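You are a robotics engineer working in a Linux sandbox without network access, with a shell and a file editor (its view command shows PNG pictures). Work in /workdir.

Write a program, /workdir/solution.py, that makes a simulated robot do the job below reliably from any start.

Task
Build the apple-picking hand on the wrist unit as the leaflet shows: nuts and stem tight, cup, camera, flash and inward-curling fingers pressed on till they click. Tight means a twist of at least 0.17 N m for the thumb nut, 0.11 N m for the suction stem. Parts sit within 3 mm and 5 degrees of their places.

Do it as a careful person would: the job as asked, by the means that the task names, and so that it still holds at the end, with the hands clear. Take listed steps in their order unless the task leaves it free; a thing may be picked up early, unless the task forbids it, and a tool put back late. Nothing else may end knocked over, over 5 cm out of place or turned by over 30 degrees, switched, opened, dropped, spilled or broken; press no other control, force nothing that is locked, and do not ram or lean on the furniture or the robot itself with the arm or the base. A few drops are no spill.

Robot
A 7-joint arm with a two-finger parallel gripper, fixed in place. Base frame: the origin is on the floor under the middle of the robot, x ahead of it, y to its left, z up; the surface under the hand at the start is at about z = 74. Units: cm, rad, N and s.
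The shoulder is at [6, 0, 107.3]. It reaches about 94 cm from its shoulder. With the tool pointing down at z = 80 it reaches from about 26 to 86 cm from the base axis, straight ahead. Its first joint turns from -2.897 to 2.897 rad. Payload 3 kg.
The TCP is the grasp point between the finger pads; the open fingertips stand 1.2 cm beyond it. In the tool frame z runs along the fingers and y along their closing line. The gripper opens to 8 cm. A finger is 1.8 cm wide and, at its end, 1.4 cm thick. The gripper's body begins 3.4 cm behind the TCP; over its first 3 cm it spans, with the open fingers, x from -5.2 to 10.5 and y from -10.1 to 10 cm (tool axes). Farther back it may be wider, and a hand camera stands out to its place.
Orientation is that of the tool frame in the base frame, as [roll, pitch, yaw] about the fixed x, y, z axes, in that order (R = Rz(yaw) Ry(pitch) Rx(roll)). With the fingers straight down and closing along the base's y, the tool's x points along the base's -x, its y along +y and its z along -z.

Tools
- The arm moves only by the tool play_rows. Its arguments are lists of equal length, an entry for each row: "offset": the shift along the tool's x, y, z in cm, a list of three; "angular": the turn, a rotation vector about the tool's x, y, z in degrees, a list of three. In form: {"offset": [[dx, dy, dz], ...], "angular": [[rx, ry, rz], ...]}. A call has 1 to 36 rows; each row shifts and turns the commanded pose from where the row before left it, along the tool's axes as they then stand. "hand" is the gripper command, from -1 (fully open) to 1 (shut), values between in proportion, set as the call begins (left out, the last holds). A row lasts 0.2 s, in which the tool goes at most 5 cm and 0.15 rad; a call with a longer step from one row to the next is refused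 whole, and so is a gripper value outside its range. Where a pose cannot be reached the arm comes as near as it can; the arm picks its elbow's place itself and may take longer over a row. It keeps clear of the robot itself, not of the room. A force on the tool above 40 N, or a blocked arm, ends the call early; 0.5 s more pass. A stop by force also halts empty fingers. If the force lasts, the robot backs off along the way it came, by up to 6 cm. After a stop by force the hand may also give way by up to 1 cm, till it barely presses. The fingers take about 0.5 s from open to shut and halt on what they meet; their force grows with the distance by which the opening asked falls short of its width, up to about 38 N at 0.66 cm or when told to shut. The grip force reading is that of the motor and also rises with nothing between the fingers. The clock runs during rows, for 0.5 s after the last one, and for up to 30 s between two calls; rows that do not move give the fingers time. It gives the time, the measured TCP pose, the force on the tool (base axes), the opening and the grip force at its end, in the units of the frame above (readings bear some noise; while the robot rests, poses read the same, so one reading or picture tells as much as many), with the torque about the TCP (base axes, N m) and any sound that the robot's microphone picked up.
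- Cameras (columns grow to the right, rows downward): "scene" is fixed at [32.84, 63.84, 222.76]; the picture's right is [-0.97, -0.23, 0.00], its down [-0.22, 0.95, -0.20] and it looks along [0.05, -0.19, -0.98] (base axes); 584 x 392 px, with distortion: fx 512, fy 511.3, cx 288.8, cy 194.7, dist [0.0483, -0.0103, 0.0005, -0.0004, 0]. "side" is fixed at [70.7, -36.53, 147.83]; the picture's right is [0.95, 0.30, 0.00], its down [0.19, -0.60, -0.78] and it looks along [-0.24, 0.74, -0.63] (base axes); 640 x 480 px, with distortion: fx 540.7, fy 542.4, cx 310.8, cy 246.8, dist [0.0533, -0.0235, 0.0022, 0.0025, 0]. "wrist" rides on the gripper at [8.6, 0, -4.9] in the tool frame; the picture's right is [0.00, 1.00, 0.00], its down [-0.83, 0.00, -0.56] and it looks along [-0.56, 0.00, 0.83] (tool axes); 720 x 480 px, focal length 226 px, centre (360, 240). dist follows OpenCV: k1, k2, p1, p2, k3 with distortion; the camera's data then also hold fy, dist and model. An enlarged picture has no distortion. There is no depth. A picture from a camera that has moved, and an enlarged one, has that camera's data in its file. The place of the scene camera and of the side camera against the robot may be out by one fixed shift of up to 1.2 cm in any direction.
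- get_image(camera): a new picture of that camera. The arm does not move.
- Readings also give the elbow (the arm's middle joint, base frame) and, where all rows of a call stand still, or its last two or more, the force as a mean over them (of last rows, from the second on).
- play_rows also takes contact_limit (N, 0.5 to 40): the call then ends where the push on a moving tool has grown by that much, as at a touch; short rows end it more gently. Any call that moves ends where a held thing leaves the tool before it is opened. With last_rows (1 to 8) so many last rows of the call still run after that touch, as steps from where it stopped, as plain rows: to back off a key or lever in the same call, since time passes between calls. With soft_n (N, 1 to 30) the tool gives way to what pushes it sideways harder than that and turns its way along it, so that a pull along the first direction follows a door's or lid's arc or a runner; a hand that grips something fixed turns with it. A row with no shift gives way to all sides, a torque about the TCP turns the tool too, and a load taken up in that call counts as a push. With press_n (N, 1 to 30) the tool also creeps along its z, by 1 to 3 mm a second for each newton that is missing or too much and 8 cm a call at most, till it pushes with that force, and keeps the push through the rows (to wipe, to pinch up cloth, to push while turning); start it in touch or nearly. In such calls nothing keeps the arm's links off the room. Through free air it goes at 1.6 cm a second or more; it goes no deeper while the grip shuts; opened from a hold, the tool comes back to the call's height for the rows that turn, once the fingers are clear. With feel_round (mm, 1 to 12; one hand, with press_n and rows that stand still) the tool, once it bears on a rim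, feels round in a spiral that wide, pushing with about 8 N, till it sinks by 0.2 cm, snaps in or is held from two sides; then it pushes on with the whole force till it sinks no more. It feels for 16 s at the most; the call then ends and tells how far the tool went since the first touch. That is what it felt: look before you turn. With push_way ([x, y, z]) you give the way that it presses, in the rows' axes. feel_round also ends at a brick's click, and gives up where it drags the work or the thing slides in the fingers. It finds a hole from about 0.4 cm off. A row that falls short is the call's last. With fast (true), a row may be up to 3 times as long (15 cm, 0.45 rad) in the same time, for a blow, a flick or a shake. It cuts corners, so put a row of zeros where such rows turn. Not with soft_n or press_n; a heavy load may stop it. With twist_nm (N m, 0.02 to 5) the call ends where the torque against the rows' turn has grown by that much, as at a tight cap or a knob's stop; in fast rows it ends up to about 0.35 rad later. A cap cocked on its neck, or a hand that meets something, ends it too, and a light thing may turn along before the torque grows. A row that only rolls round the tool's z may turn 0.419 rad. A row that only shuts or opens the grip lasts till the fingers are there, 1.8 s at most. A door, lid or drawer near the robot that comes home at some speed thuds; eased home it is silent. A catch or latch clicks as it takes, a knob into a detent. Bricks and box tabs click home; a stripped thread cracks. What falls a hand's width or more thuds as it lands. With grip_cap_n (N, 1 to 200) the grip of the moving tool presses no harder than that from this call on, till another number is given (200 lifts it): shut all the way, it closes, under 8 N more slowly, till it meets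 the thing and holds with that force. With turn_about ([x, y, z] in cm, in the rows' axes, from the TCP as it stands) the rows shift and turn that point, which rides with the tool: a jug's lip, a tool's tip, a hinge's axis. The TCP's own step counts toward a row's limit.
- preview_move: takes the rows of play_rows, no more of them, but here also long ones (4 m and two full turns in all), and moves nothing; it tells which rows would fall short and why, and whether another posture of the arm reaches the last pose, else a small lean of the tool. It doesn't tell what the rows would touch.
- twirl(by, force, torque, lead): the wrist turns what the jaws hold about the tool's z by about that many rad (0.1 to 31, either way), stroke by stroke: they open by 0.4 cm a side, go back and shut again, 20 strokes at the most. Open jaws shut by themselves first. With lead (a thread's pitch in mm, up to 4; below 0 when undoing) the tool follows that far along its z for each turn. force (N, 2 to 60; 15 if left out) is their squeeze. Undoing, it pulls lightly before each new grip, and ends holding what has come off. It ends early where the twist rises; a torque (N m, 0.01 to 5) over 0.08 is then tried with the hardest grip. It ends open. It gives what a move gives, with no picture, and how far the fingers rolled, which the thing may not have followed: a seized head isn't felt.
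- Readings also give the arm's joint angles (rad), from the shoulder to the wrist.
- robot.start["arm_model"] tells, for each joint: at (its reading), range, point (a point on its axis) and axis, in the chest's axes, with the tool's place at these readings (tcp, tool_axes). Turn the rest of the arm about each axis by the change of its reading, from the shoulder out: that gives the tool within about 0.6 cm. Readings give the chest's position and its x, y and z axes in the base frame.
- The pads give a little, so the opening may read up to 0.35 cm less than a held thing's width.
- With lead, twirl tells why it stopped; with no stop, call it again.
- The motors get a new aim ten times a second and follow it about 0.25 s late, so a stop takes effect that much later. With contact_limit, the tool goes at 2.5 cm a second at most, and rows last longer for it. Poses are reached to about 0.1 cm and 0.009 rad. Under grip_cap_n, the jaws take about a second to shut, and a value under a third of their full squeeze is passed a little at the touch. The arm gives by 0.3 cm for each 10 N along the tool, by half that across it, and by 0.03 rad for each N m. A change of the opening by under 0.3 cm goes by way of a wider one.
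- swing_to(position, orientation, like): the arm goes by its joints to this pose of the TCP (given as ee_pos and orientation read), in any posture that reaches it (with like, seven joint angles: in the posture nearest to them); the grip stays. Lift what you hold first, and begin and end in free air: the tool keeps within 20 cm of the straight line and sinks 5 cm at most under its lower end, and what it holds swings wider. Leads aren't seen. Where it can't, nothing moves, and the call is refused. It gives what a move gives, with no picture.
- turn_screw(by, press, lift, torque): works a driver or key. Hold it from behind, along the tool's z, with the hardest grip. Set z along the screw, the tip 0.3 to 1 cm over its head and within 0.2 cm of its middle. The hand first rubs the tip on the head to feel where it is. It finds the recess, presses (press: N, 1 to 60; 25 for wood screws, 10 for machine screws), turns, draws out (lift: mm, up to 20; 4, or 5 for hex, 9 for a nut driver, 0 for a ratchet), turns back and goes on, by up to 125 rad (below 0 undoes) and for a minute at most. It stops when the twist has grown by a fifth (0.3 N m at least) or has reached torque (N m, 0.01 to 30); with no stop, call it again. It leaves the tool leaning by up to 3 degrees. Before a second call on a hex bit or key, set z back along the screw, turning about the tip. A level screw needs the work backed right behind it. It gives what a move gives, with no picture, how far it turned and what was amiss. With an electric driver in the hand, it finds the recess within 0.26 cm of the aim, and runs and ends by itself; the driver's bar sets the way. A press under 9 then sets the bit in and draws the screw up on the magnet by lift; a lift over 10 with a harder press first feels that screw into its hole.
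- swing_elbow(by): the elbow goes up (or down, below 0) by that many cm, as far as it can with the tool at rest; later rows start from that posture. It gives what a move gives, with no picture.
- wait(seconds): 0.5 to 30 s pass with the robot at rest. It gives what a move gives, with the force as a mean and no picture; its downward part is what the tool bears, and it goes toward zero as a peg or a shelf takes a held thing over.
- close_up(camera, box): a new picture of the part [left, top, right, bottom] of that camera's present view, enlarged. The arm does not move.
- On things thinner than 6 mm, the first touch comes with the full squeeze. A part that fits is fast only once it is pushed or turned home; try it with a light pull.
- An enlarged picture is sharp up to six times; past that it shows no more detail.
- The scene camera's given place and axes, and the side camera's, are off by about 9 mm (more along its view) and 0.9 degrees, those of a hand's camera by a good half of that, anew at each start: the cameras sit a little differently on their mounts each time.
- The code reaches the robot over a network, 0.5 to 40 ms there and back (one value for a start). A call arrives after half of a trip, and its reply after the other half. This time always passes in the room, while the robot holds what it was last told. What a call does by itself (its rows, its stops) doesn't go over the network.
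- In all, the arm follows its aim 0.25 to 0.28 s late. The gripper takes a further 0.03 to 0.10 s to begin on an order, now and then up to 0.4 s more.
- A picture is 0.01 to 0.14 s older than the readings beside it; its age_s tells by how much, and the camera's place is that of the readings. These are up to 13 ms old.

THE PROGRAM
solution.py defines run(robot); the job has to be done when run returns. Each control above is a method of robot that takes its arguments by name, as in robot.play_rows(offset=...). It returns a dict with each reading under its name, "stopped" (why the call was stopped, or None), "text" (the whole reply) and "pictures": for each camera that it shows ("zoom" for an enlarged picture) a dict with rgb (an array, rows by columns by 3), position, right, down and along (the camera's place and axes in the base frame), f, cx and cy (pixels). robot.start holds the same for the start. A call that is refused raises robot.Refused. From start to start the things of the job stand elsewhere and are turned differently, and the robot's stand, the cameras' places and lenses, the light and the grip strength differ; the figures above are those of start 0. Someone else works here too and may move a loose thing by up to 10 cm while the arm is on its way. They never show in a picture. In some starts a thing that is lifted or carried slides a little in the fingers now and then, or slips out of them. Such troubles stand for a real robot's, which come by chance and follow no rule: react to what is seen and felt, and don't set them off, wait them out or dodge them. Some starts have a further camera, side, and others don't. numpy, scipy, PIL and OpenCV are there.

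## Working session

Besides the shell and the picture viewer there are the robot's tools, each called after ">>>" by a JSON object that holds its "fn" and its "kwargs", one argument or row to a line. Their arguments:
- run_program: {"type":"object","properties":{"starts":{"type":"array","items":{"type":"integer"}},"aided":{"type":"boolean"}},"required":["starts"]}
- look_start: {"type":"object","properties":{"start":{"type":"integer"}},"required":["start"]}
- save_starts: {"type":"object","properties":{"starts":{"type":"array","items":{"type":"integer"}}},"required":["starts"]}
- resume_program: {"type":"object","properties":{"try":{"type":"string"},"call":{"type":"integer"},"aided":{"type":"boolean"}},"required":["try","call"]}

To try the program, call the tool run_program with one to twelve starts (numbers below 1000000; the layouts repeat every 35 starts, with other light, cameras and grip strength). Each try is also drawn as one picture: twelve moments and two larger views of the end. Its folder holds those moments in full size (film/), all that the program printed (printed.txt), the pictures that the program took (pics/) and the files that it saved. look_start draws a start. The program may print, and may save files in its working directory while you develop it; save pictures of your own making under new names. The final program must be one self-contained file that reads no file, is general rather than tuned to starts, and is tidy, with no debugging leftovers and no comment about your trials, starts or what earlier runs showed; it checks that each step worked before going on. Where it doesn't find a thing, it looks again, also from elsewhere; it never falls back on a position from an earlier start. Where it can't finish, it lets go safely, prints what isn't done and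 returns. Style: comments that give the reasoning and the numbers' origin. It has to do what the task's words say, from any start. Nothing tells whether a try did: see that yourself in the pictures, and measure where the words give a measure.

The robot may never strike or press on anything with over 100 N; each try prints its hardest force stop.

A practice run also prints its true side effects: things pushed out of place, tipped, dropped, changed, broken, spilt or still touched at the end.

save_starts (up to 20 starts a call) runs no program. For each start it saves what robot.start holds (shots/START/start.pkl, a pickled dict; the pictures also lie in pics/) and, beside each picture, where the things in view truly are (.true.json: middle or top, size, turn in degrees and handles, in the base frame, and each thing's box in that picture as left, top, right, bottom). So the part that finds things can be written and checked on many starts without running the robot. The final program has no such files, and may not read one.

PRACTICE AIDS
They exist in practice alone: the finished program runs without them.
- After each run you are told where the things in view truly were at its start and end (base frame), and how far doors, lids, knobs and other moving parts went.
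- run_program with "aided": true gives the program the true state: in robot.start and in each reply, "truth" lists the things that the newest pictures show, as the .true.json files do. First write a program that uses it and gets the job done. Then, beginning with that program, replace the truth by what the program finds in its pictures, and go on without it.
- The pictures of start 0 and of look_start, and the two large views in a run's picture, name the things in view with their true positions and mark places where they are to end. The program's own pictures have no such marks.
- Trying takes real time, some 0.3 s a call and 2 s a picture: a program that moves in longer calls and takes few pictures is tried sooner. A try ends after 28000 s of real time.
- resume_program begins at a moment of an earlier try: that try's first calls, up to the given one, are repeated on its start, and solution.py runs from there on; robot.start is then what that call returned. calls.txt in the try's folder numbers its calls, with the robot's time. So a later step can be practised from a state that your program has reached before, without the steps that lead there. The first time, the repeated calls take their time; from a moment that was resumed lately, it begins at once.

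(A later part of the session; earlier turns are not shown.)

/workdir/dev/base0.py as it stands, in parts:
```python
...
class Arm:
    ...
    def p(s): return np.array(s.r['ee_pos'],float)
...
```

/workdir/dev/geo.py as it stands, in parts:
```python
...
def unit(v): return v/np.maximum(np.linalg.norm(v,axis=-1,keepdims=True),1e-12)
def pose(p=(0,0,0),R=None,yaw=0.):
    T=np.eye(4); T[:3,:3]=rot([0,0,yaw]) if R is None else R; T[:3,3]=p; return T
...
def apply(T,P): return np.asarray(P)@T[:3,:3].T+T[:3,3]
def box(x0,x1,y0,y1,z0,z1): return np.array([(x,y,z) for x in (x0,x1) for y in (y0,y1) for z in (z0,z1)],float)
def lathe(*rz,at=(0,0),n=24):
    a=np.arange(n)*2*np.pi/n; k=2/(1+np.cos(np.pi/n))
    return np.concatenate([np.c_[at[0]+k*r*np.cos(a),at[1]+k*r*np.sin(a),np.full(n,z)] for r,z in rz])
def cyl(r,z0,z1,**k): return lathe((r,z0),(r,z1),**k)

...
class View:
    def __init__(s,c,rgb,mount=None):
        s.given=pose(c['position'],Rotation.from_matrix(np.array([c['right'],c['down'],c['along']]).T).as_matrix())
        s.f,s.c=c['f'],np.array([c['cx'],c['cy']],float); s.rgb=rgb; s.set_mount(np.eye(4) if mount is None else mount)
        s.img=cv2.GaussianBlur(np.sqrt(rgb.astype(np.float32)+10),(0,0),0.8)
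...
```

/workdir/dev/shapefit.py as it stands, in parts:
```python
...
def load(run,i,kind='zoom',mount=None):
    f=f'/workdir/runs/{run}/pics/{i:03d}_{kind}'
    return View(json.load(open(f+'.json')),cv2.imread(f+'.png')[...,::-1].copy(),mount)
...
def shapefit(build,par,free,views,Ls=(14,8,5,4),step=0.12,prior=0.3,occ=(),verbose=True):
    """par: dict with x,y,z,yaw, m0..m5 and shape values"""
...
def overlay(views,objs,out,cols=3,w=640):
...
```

View /workdir/pics/m1.png

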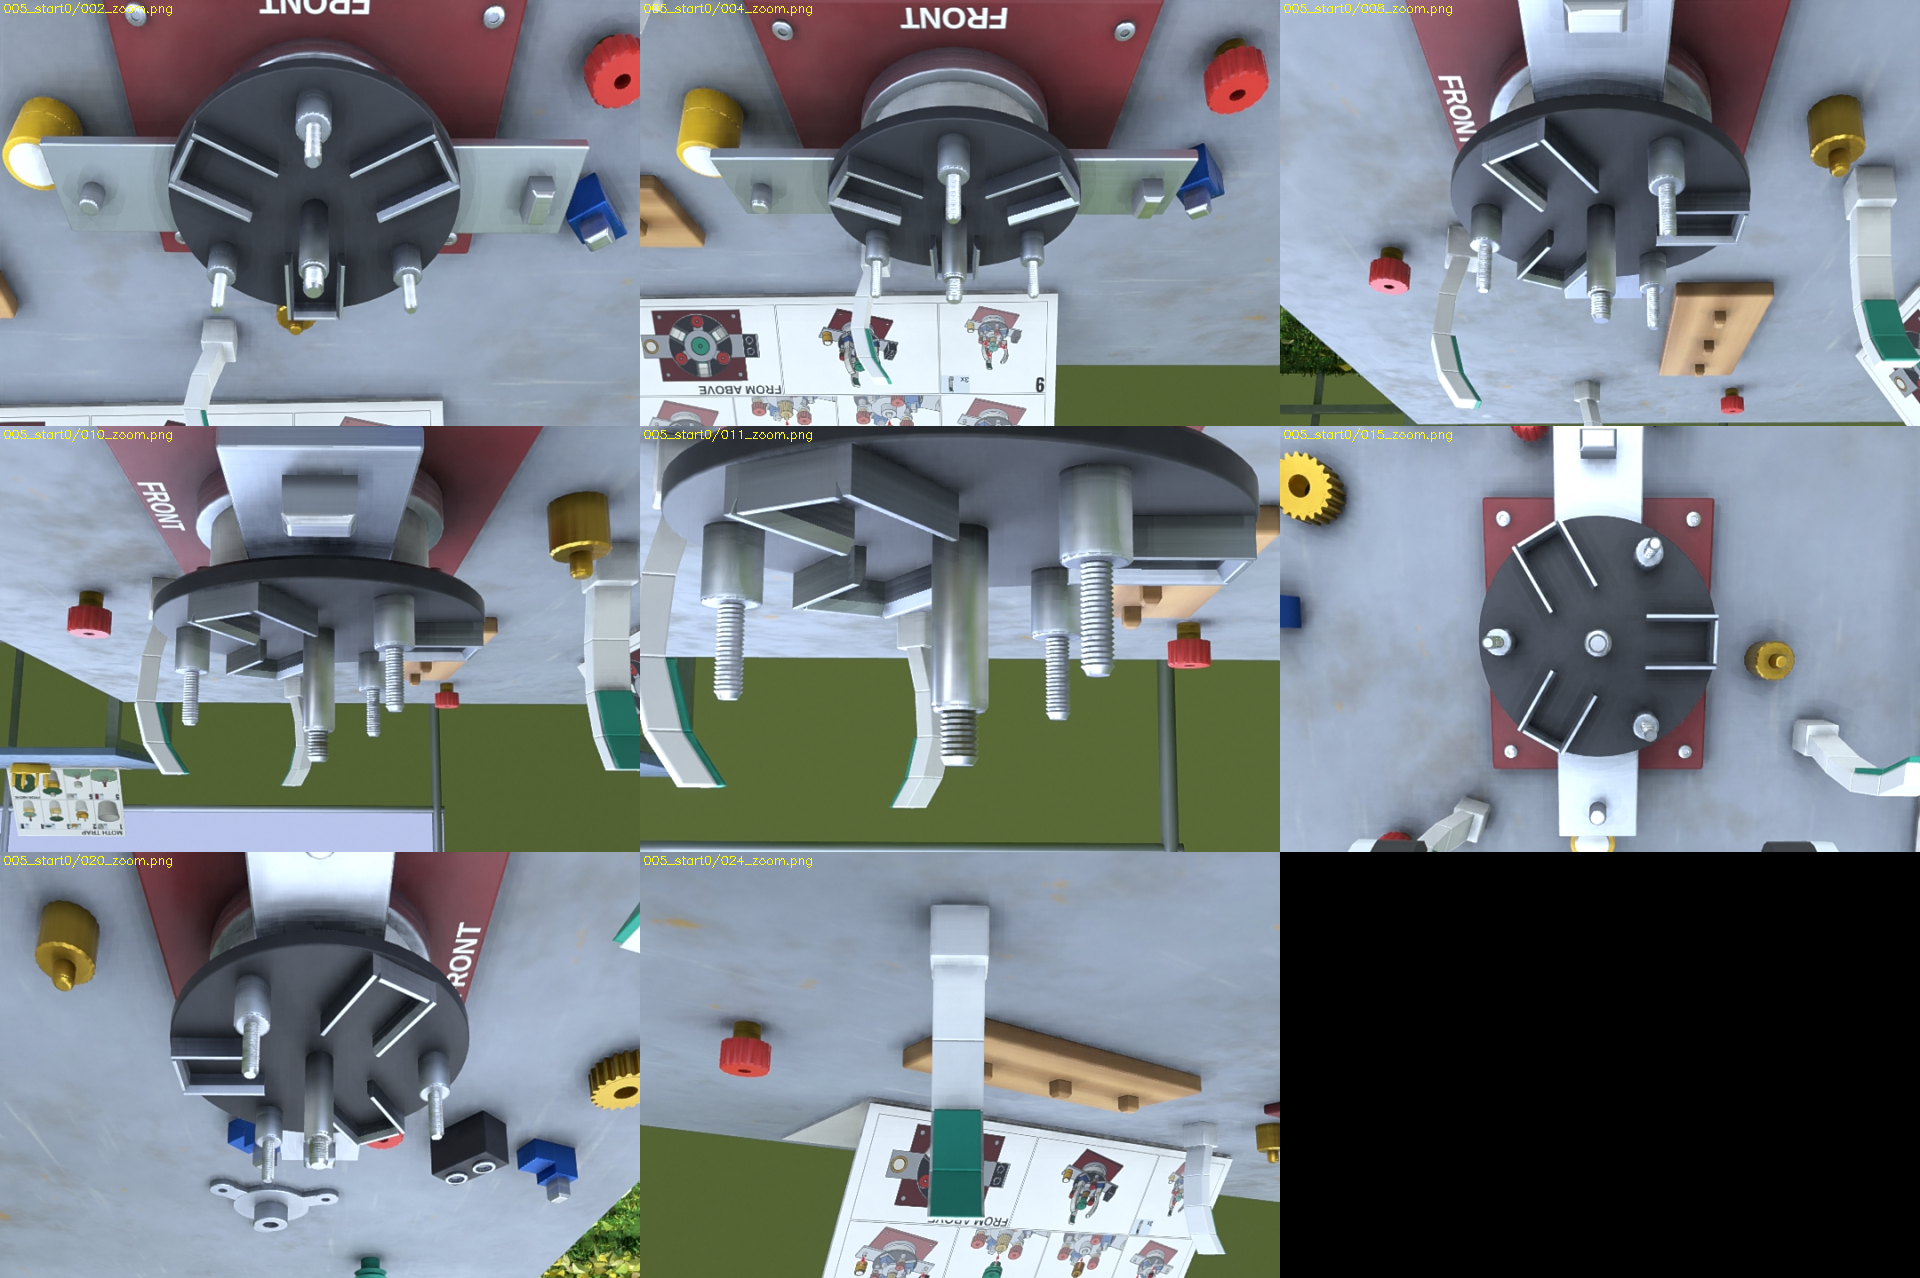

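View /workdir/pics/m2.png

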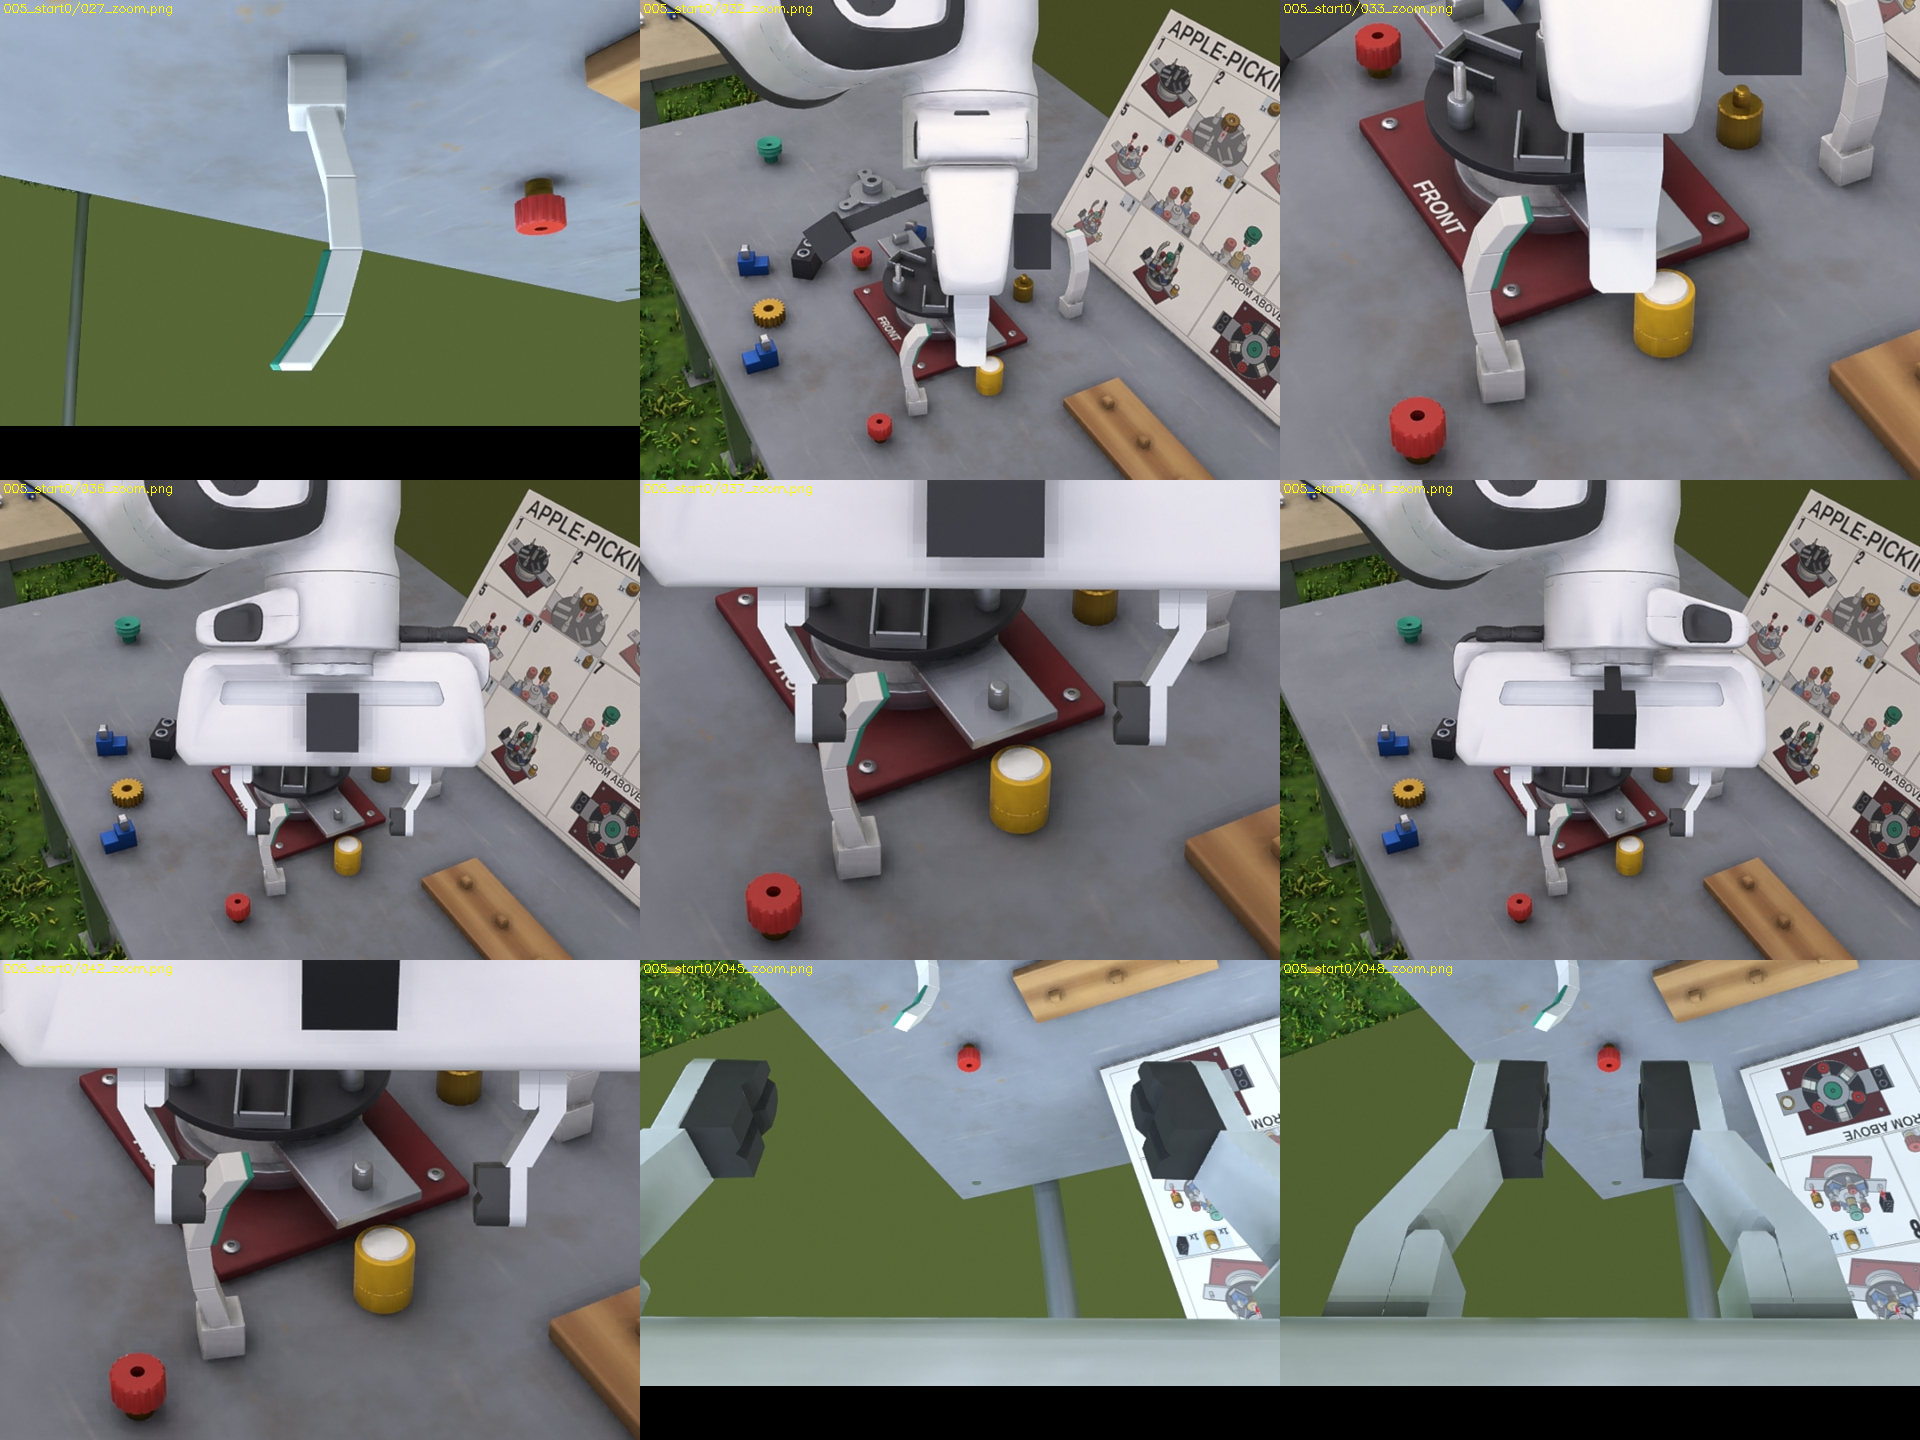

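```bash
cd /workdir; cat > dev/fit_unit.py <<'EOF'
import sys; sys.path.insert(0,'/workdir/dev')
from shapefit import *
import pickle
def build(p):
    g=lambda k:p[k]
    S=[(box(-g('px'),g('px'),-g('py'),g('py'),0,g('pz')),'maroon'),
       (cyl(g('r1'),g('pz'),g('z1'),n=32),'steel'),(cyl(g('r2'),g('z1'),g('dz0'),n=32),'steel'),
       (cyl(g('dr'),g('dz0'),g('dz'),n=48),'black'),
       (box(3,g('bx'),-g('by'),g('by'),g('bz0'),g('bz')),'steel'),(box(-g('bx2'),-3,-g('by'),g('by'),g('bz0'),g('bz')),'steel'),
       (lathe((g('sr'),g('dz')),(g('sr'),g('sz'))),'steel'),
       (lathe((g('tr'),g('sz')),(g('tr'),g('tz')-.1),(g('tr')-.1,g('tz'))),'steel'),
       (lathe((g('fr'),g('bz')),(g('fr'),g('fz')-.2),(g('fr')-.15,g('fz')),at=(g('fx'),0)),'steel'),
       (np.r_[box(g('cx')-g('cw'),g('cx')+g('cw'),-g('cl'),g('cl'),g('bz'),g('cz')-.3),box(g('cx')-g('cw')+.15,g('cx')+g('cw')-.15,-g('cl')+.15,g('cl')-.15,g('cz')-.3,g('cz'))],'steel')]
    for sx in (-1,1):
        for sy in (-1,1): S.append((cyl(g('scr'),g('pz'),g('pz')+.1,at=(sx*g('scx'),sy*g('scy')),n=12),'steel'))
    for a in (90,210,330):
        T=pose(yaw=np.radians(a))
        S.append((apply(T,cyl(g('spr'),g('dz'),g('spz'),at=(-g('R'),0))),'steel'))
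        S.append((apply(T,lathe((g('str'),g('spz')),(g('str'),g('stz')-.08),(g('str')-.08,g('stz')),at=(-g('R'),0),n=12)),'steel'))
        for s in (-1,1):
            S.append((apply(T,box(g('w0'),g('w1'),s*g('wi'),s*g('wo'),g('dz'),g('wz'))),'steel'))
            S.append((apply(T,np.r_[box(g('w0'),g('w1'),s*g('wi'),s*g('wo'),g('wz'),g('wz')),box(g('w0'),g('w1'),s*g('li'),s*g('lo'),g('lz'),g('lz'))]),'steel'))
        S.append((apply(T,box(g('ei'),g('eo'),-g('wi'),g('wi'),g('dz'),g('wz'))),'steel'))
        S.append((apply(T,np.r_[box(g('ei'),g('eo'),-g('wi'),g('wi'),g('wz'),g('wz')),box(g('eli'),g('elo'),-g('wi'),g('wi'),g('lz'),g('lz'))]),'steel'))
    return S
par=dict(x=44.41,y=44.68,z=74,yaw=np.radians(-45.1),px=8.5,py=7,pz=.8,r1=4.4,z1=1.8,r2=4,dz0=4.9,dz=5.5,dr=6,bx=11.2,bx2=11.2,by=2.25,bz0=4.4,bz=4.9,sr=.6,sz=9.5,tr=.4,tz=10.7,
 fr=.45,fz=5.9,fx=9.5,cx=-9.6,cw=.5,cl=.9,cz=5.9,scr=.4,scx=7.2,scy=5.7,spr=.6,spz=7.2,R=4.77,str=.25,stz=9.35,w0=2.4,w1=5.8,wi=1.05,wo=1.2,wz=6,li=1.2,lo=1.35,lz=6.4,ei=5.55,eo=5.7,eli=5.7,elo=5.85)
m=np.array([0.0667,-0.322,-0.1488])+0.65*np.array([0,.5627,-.8267])
par.update({f'm{k}':v for k,v in enumerate([*m,-0.0075,0.0028,-0.0053])})
if __name__=='__main__':
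    V=[load('004_start0',i) for i in (2,5,9,12,15,19,24,3,10,16)]+[load('005_start0',i) for i in (2,4,8,10,11,15,20)]
    pose_=['x','y','yaw']+[f'm{k}' for k in range(6)]
    shape=[k for k in par if k not in pose_+['z','pz']]
    par,M,T=shapefit(build,par,pose_+['dz','dr','px','py','bx','bx2','by','bz','tz','stz','R'],V,Ls=(24,16),step=0.25)
    par,M,T=shapefit(build,par,pose_+shape,V,Ls=(12,8,6),step=0.2)
    pickle.dump(par,open('dev/unit.pkl','wb'))
    overlay([V[k] for k in (2,9,11,13,14,15)],[(M,T)],'pics/m1.png',cols=3,w=660)
EOF
time python3 dev/fit_unit.py
```

```text
inl 0.79 rms 1.20 n 22581 x=44.434(0.004) y=44.688(0.004) yaw=-0.783(0.001) m0=0.107(0.018) m1=-0.052(0.018) m2=-0.516(0.013) m3=-0.0063(0.0007) m4=0.0016(0.0008) m5=-0.0065(0.0007) dz=5.636(0.010) dr=6.129(0.007) px=8.382(0.016) py=6.882(0.011) bx=11.333(0.031) bx2=11.327(0.035) by=2.259(0.009) bz=4.408(0.019) tz=10.495(0.016) stz=9.160(0.014) R=4.785(0.006)
inl 0.71 rms 0.65 n 27973 x=44.422(0.001) y=44.686(0.001) yaw=-0.783(0.000) m0=0.112(0.006) m1=0.0365(0.0066) m2=-0.755(0.007) m3=-0.0087(0.0003) m4=0.0013(0.0003) m5=-0.0065(0.0002) px=8.433(0.006) py=6.949(0.004) r1=4.626(0.011) z1=1.736(0.022) r2=4.013(0.019) dz0=5.169(0.008) dz=5.787(0.005) dr=6.176(0.003) bx=11.379(0.010) bx2=11.371(0.013) by=2.266(0.003) bz0=4.576(0.012) bz=4.588(0.007) sr=0.586(0.003) sz=9.693(0.009) tr=0.397(0.003) tz=10.776(0.008) fr=0.508(0.005) fz=5.749(0.016) fx=9.700(0.008) cx=-9.715(0.010) cw=0.516(0.010) cl=0.900(0.008) cz=5.772(0.013) scr=0.402(0.006) scx=7.215(0.008) scy=5.710(0.008) spr=0.634(0.003) spz=7.444(0.006) R=4.799(0.002) str=0.286(0.002) stz=9.439(0.007) w0=2.402(0.005) w1=5.956(0.005) wi=1.343(0.005) wo=1.063(0.004) wz=6.328(0.071) li=1.188(0.003) lo=1.359(0.003) lz=6.701(0.004) ei=5.674(0.010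) eo=5.936(0.008) eli=5.797(0.005) elo=5.797(0.005)
real	0m18.079s
user	0m26.887s
sys	0m1.629s
```

View /workdir/pics/m1.png

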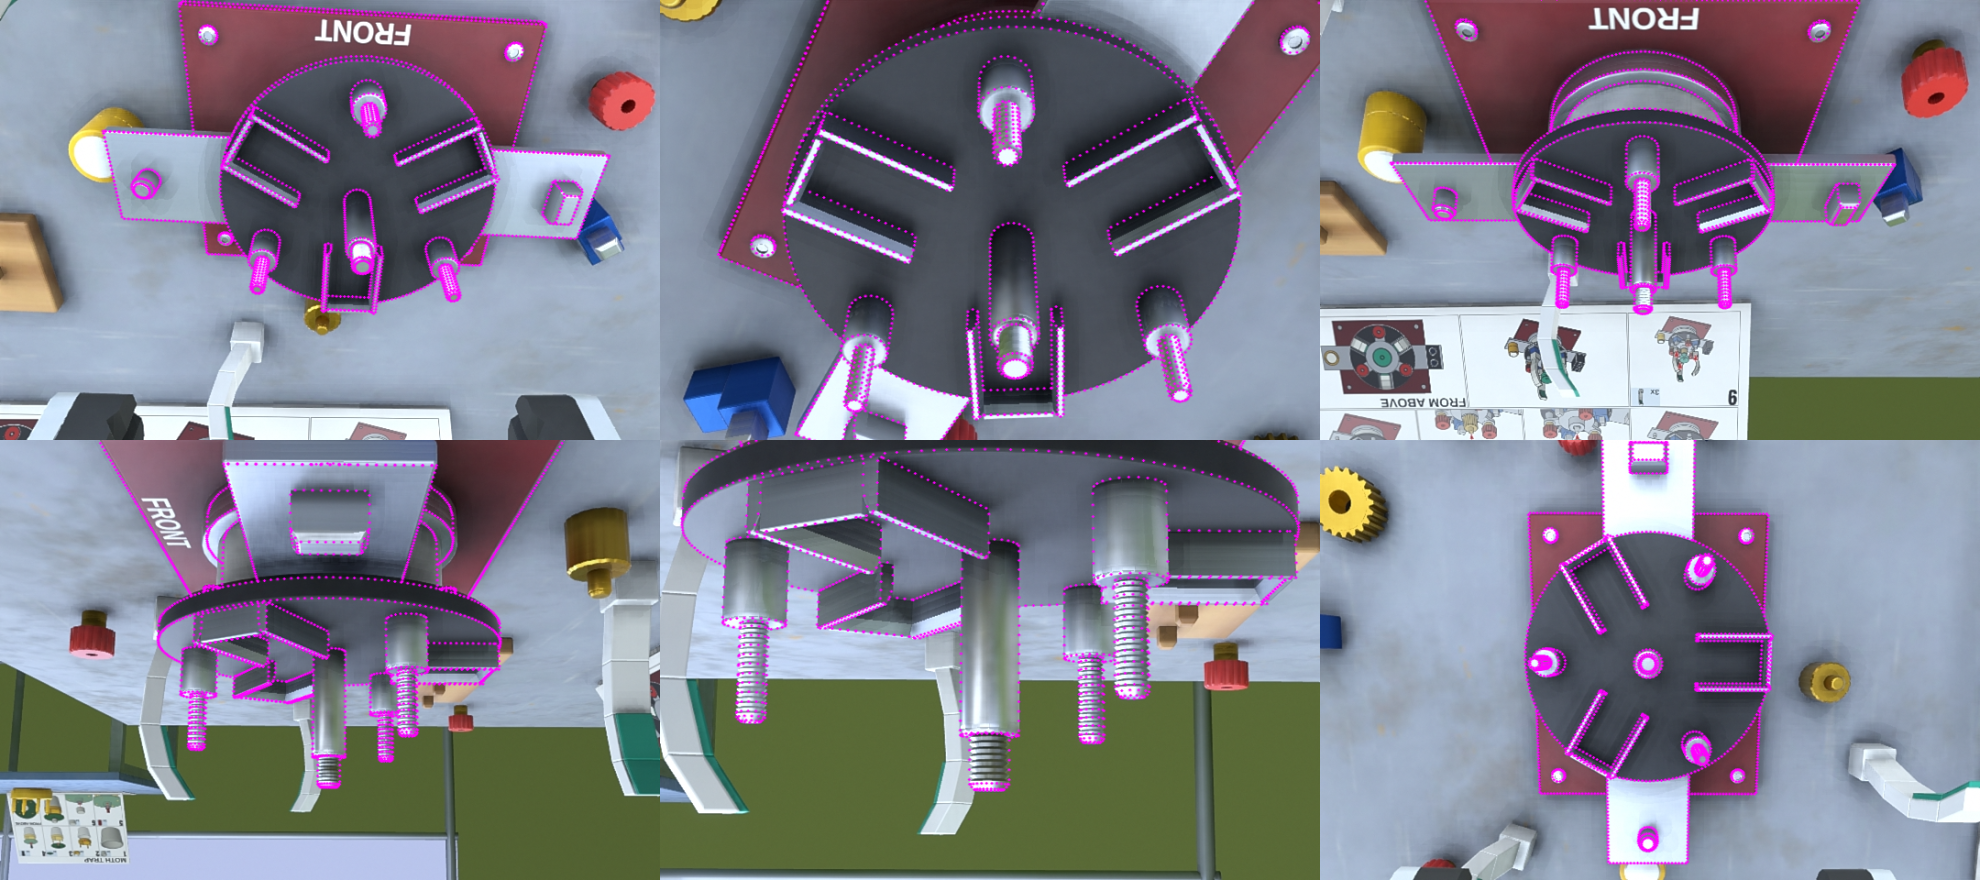

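```bash
cd /workdir; cat > dev/fit_unit2.py <<'EOF'
from fit_unit import *
par=pickle.load(open('dev/unit.pkl','rb'))
par.update(bz0=4.1,wi=1.04,wo=1.2,wz=6.35,ei=5.64,eo=5.8,eli=5.8,elo=5.96,df=0,dcx=0,dcy=0,r1=4.6,z1=1.8)
V=[load('004_start0',i) for i in (2,5,9,12,15,19,24,3,10,16,6,13,20,25)]+[load('005_start0',i) for i in (2,4,8,10,11,15,20)]
free=[k for k in par if k not in ['pz','wz','wo','eo']]
par,M,T=shapefit(build,par,free,V,Ls=(6,6,5,5,4,4),step=0.2,prior=1)
pickle.dump(par,open('dev/unit2.pkl','wb'))
par2,M,T=shapefit(build,par,['x','y','z','yaw','df','dcx','dcy']+[f'm{k}' for k in range(6)],V,Ls=(4,4),step=0.2,prior=10)
for v in V:
    shapefit(build,par2,['x','y','z'],[v],Ls=(4,),step=0.2,prior=10)
EOF
time python3 dev/fit_unit2.py
```

```text
inl 0.66 rms 0.61 n 33401 x=44.419(0.001) y=44.684(0.001) z=73.921(0.009) yaw=-0.783(0.000) px=8.457(0.005) py=6.966(0.004) r1=4.780(0.006) z1=1.976(0.013) r2=4.171(0.012) dz0=5.222(0.010) dz=5.825(0.008) dr=6.184(0.002) bx=11.384(0.008) bx2=11.390(0.012) by=2.272(0.003) bz0=4.078(0.013) bz=4.626(0.009) sr=0.591(0.002) sz=9.747(0.010) tr=0.397(0.002) tz=10.824(0.009) fr=0.507(0.004) fz=5.766(0.013) fx=9.713(0.006) cx=-9.712(0.008) cw=0.495(0.008) cl=0.903(0.006) cz=5.850(0.012) scr=0.399(0.005) scx=7.238(0.007) scy=5.712(0.006) spr=0.636(0.002) spz=7.489(0.008) R=4.802(0.002) str=0.288(0.001) stz=9.486(0.009) w0=2.403(0.004) w1=5.963(0.004) wi=1.058(0.002) li=1.190(0.002) lo=1.359(0.002) lz=6.744(0.008) ei=5.677(0.006) eli=5.803(0.004) elo=5.969(0.004) m0=0.103(0.004) m1=0.0210(0.0056) m2=-0.669(0.012) m3=-0.0075(0.0003) m4=0.0011(0.0002) m5=-0.0064(0.0002) df=-0.0033(0.0006) dcx=-0.409(0.081) dcy=-0.585(0.095)
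inl 0.66 rms 0.61 n 33398 x=44.419(0.001) y=44.684(0.001) z=73.920(0.004) yaw=-0.783(0.000) df=-0.0033(0.0005) dcx=-0.411(0.082) dcy=-0.596(0.094) m0=0.103(0.004) m1=0.0212(0.0050) m2=-0.668(0.010) m3=-0.0075(0.0002) m4=0.0011(0.0002) m5=-0.0064(0.0002)
inl 0.68 rms 0.52 n 1742 x=44.435(0.004) y=44.670(0.008) z=73.901(0.014)
inl 0.68 rms 0.54 n 1775 x=44.392(0.007) y=44.678(0.004) z=73.940(0.014)
inl 0.69 rms 0.53 n 1970 x=44.432(0.005) y=44.686(0.005) z=73.905(0.012)
inl 0.68 rms 0.54 n 1851 x=44.411(0.004) y=44.698(0.007) z=73.929(0.013)
inl 0.70 rms 0.57 n 2068 x=44.441(0.007) y=44.690(0.004) z=73.924(0.013)
inl 0.71 rms 0.50 n 2017 x=44.420(0.006) y=44.679(0.006) z=73.912(0.012)
inl 0.70 rms 0.53 n 1246 x=44.423(0.003) y=44.676(0.003) z=73.901(0.012)
inl 0.66 rms 0.57 n 1398 x=44.416(0.003) y=44.690(0.006) z=73.912(0.010)
inl 0.66 rms 0.58 n 1217 x=44.416(0.005) y=44.679(0.005) z=73.931(0.011)
inl 0.64 rms 0.66 n 1640 x=44.443(0.006) y=44.684(0.003) z=73.935(0.010)
inl 0.66 rms 0.60 n 1312 x=44.402(0.006) y=44.683(0.003) z=73.931(0.010)
inl 0.64 rms 0.58 n 1406 x=44.409(0.004) y=44.691(0.007) z=73.935(0.010)
inl 0.66 rms 0.57 n 1520 x=44.427(0.005) y=44.675(0.005) z=73.931(0.010)
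inl 0.68 rms 0.60 n 665 x=44.418(0.002) y=44.686(0.002) z=73.927(0.015)
inl 0.68 rms 0.54 n 1933 x=44.416(0.007) y=44.687(0.007) z=73.934(0.013)
inl 0.65 rms 0.61 n 1995 x=44.391(0.010) y=44.716(0.010) z=73.946(0.011)
inl 0.66 rms 0.56 n 1582 x=44.444(0.012) y=44.675(0.012) z=73.886(0.012)
inl 0.65 rms 0.66 n 1627 x=44.439(0.012) y=44.641(0.013) z=73.886(0.006)
inl 0.58 rms 0.69 n 1110 x=44.435(0.011) y=44.656(0.010) z=73.924(0.004)
inl 0.72 rms 0.42 n 1744 x=44.428(0.004) y=44.669(0.004) z=73.930(0.018)
inl 0.67 rms 0.58 n 1579 x=44.397(0.012) y=44.712(0.012) z=73.889(0.013)
real	1m5.896s
user	1m20.033s
sys	0m6.561s
```

```bash
cd /workdir; sed -i "s/np.array(\[c\['cx'\],c\['cy'\]\],float)/np.array([c['cx'],c['cy']],float)-0.5/" dev/geo.py; cat > dev/fit_parts.py <<'EOF'
from shapefit import *
import pickle
mount=dict(m0=0.103,m1=0.0212,m2=-0.668,m3=-0.0075,m4=0.0011,m5=-0.0064,df=-0.0033)
def hole(r,z,at=(0,0)): return (cyl(r,z-0.02,z+0.012,at=at,n=16),'hole')
def gear(p): return [(cyl(p['r'],0,p['h']),'brass'),hole(p['hr'],p['h'])]
def kn(p): return [(box(-p['l'],p['s'],-p['w'],p['w'],0,p['h0']),'blue'),(box(p['s'],p['l'],-p['w'],p['w'],0,p['h1']),'blue'),
  (np.r_[box(p['tx']-p['tl'],p['tx']+p['tl'],-p['tw'],p['tw'],p['h1'],p['h2']),box(p['tx']-p['tl']+p['c'],p['tx']+p['tl']-p['c'],-p['tw']+p['c'],p['tw']-p['c'],p['h3'],p['h3'])],'steel')]
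def cam(p): return [(box(-p['w'],p['w'],-p['l'],p['l'],0,p['h']),'black')]+[s for y in(-p['ly'],p['ly']) for s in ((cyl(p['lr'],p['h'],p['lh'],at=(0,y)),'steel'),hole(p['hr'],p['lh'],(0,y)))]
def nut(p): return [(cyl(p['r0'],0,p['h0']),'brass'),(cyl(p['r'],p['h0'],p['h']),'red'),hole(p['hr'],p['h'])]
def cover(p):
    S=[(cyl(p['r'],0,p['h'],n=32),'steel'),(cyl(p['hubr'],p['h'],p['hubh']),'steel'),hole(p['hr'],p['hubh'])]
    for a in (0,120,240):
        T=pose(yaw=np.radians(a))
        S+=[(apply(T,box(2.5,4.3,-p['aw'],p['aw'],0,p['h'])),'steel'),(apply(T,cyl(p['er'],0,p['h'],at=(p['R'],0))),'steel'),(apply(T,hole(p['ehr'],p['h'],(p['R'],0))[0]),'hole')]
    return S
def cup(p): return [(cyl(p['r0'],0,p['h0']),'green'),(lathe((p['r0'],p['h0']),(p['r1'],p['h1']),(p['r0'],p['h1']+.35)),'green'),(lathe((p['r0'],p['h2']-.35),(p['r2'],p['h2']),(p['r0'],p['h2']+.3)),'green'),(lathe((p['r0'],p['h']-.5),(p['r'],p['h']-.08),(p['r'],p['h'])),'green')]
def stem(p): return [(lathe((p['r'],0),(p['r'],p['h']-.1),(p['r']-.1,p['h'])),'brass'),(lathe((p['pr'],p['h']),(p['pr'],p['ph']-.15),(p['pr']-.12,p['ph'])),'brass')]
def flash(p): return [(cyl(p['r'],0,p['h']),'yellow'),(cyl(p['lr'],p['h'],p['lh']),'white')]
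def finger(p):
    S=[(box(-p['bl'],p['bl'],-p['bw'],p['bw'],0,p['bh']),'white')]
    z=[p['bh']]+[p[f'z{i}'] for i in range(1,5)]
    for i in range(4):
        S.append((np.r_[box(p[f'i{i}'],p[f'o{i}'],-p['w'],p['w'],z[i],z[i]),box(p[f'i{i+1}'],p[f'o{i+1}'],-p['w'],p['w'],z[i+1],z[i+1])],'white'))
        if i>=2: S.append((np.r_[box(p[f'i{i}']-p['pt'],p[f'i{i}'],-p['pw'],p['pw'],z[i],z[i]),box(p[f'i{i+1}']-p['pt'],p[f'i{i+1}'],-p['pw'],p['pw'],z[i+1],z[i+1])],'green'))
    return S
r4=lambda *i:[load('004_start0',k) for k in i]
r5=lambda *i:[load('005_start0',k) for k in i]
rad=np.radians
jobs={'gear':(gear,dict(x=26.1,y=38.5,yaw=0,r=1.75,h=1.55,hr=.62),r4(27,29,32),0),
'kn':(kn,dict(x=28.6,y=31.1,yaw=rad(41),l=1.8,s=0,w=1,h0=1.6,h1=2.6,tx=.9,tl=.5,tw=.6,h2=3.5,h3=3.8,c=.15),r4(34,37,39),1),
'cam':(cam,dict(x=26.6,y=48.6,yaw=rad(4),w=1.3,l=2.2,h=3.1,ly=1.1,lr=.75,lh=3.3,hr=.55),r4(42,44,47),1),
'nut':(nut,dict(x=32.8,y=50.7,yaw=0,r0=.65,h0=1,r=1.2,h=2.5,hr=.3),r4(49,52)+r5(2,4),0),
'cover':(cover,dict(x=27.4,y=67.7,yaw=0,r=3,h=.4,hubr=1.2,hubh=2.2,hr=.62,aw=.7,er=1,R=4.8,ehr=.35),r4(57,59,62),1),
'cup':(cup,dict(x=11,y=70.5,yaw=0,r0=.9,h0=1.1,r1=1.5,h1=1.5,r2=1.7,h2=2.2,r=1.8,h=2.9),r4(64,66,69),0),
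'stem':(stem,dict(x=53,y=51.3,yaw=0,r=1.2,h=2.2,pr=.45,ph=3.2),r4(71,76)+r5(8,10,20),0),
'flash':(flash,dict(x=53.2,y=35.5,yaw=0,r=1.4,h=3,lr=1.05,lh=3.2),r4(79,84)+r5(2,4),0),
'finger':(finger,dict(x=73,y=13.1,yaw=rad(80),bl=1,bw=1,bh=1.9,w=.8,pw=.7,pt=.2,z1=4.3,z2=6.6,z3=8.8,z4=10.8,i0=-.3,o0=.8,i1=.3,o1=1.3,i2=.4,o2=1.4,i3=-.1,o3=.9,i4=-1.2,o4=-.2),r4(86,89,91)+r5(24,27),1)}
if __name__=='__main__':
  ims=[]
  for k in sys.argv[1:]:
    b,p,V,yaw=jobs[k]; free=[q for q in p if q!='yaw' or yaw]; p.update(mount); p['z']=73.95
    if k=='cover':
        p.update(x=26.9,y=67.1)
        v=V[2]; d=np.c_[(np.array([[272,68],[435,180],[243,228]])*1.2-v.c)/v.f,np.ones(3)]@v.T[:3,:3].T; P=v.eye+d*((74.4-v.eye[2])/d[:,2:]); c=P.mean(0); p.update(x=c[0],y=c[1],yaw=np.arctan2(*(P[0]-c)[1::-1]))
    print(k)
    p,M,T=shapefit(b,p,['x','y']+['yaw']*yaw,V,Ls=(30,20),step=.08,verbose=False)
    p,M,T=shapefit(b,p,free,V,Ls=(20,14,8,6),step=.08,prior=1)
    overlay(V[-3:],[(M,T)],f'/tmp/{k}.png',w=600); ims.append(cv2.imread(f'/tmp/{k}.png'))
  cv2.imwrite('pics/m1.png',np.vstack(ims))
EOF
time python3 dev/fit_parts.py kn cam cover finger; cp pics/m1.png pics/m2.png; python3 dev/fit_parts.py nut cup stem flash gear
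```

```text
kn
inl 0.67 rms 0.82 n 1313 x=28.420(0.003) y=31.288(0.003) yaw=0.722(0.002) l=1.785(0.003) s=-0.168(0.005) w=0.961(0.003) h0=1.588(0.010) h1=2.391(0.010) tx=0.795(0.005) tl=0.500(0.003) tw=0.576(0.004) h2=3.607(0.013) h3=3.802(0.012) c=0.134(0.005)
cam
inl 0.66 rms 0.91 n 1607 x=26.422(0.002) y=48.715(0.002) yaw=0.068(0.001) w=1.248(0.003) l=2.173(0.003) h=3.019(0.005) ly=1.098(0.003) lr=0.723(0.002) lh=3.327(0.006) hr=0.529(0.003)
cover
inl 0.63 rms 0.87 n 2547 x=27.976(0.003) y=66.864(0.003) yaw=0.068(0.001) r=3.158(0.004) h=0.575(0.007) hubr=1.371(0.005) hubh=2.207(0.012) hr=0.667(0.007) aw=0.893(0.006) er=1.010(0.005) R=4.812(0.007) ehr=0.365(0.007)
finger
inl 0.70 rms 0.68 n 2481 x=72.927(0.003) y=13.231(0.007) yaw=1.397(0.003) bl=0.984(0.007) bw=0.987(0.007) bh=1.961(0.010) w=0.893(0.003) pw=0.876(0.010) pt=0.0218(0.0222) z1=4.499(0.126) z2=6.832(0.018) z3=9.202(0.019) z4=10.834(0.006) i0=-0.368(0.016) o0=0.603(0.030) i1=0.297(0.026) o1=1.264(0.031) i2=0.502(0.016) o2=1.531(0.017) i3=-0.085(0.019) o3=0.914(0.017) i4=-1.208(0.023) o4=-0.204(0.010)
nut
inl 0.65 rms 0.88 n 697 x=32.674(0.004) y=50.840(0.006) r0=0.616(0.014) h0=1.133(0.017) r=1.220(0.004) h=2.465(0.012) hr=0.305(0.010)
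cup
inl 0.59 rms 1.02 n 938 x=10.885(0.003) y=70.669(0.003) r0=0.977(0.010) h0=1.100(0.548) r1=1.705(0.012) h1=1.562(0.021) r2=1.796(0.010) h2=2.251(0.017) r=1.795(0.002) h=2.943(0.006)
stem
inl 0.72 rms 0.76 n 1588 x=52.834(0.003) y=51.440(0.003) r=1.191(0.002) h=2.187(0.006) pr=0.452(0.004) ph=3.155(0.013)
flash
inl 0.60 rms 0.88 n 1397 x=53.056(0.003) y=35.596(0.003) r=1.390(0.003) h=3.205(0.008) lr=1.094(0.003) lh=3.267(0.011)
gear
inl 0.48 rms 1.09 n 790 x=25.951(0.004) y=38.700(0.004) r=1.841(0.003) h=1.538(0.008) hr=0.633(0.005)
real	0m9.225s
user	0m9.842s
sys	0m1.538s
```

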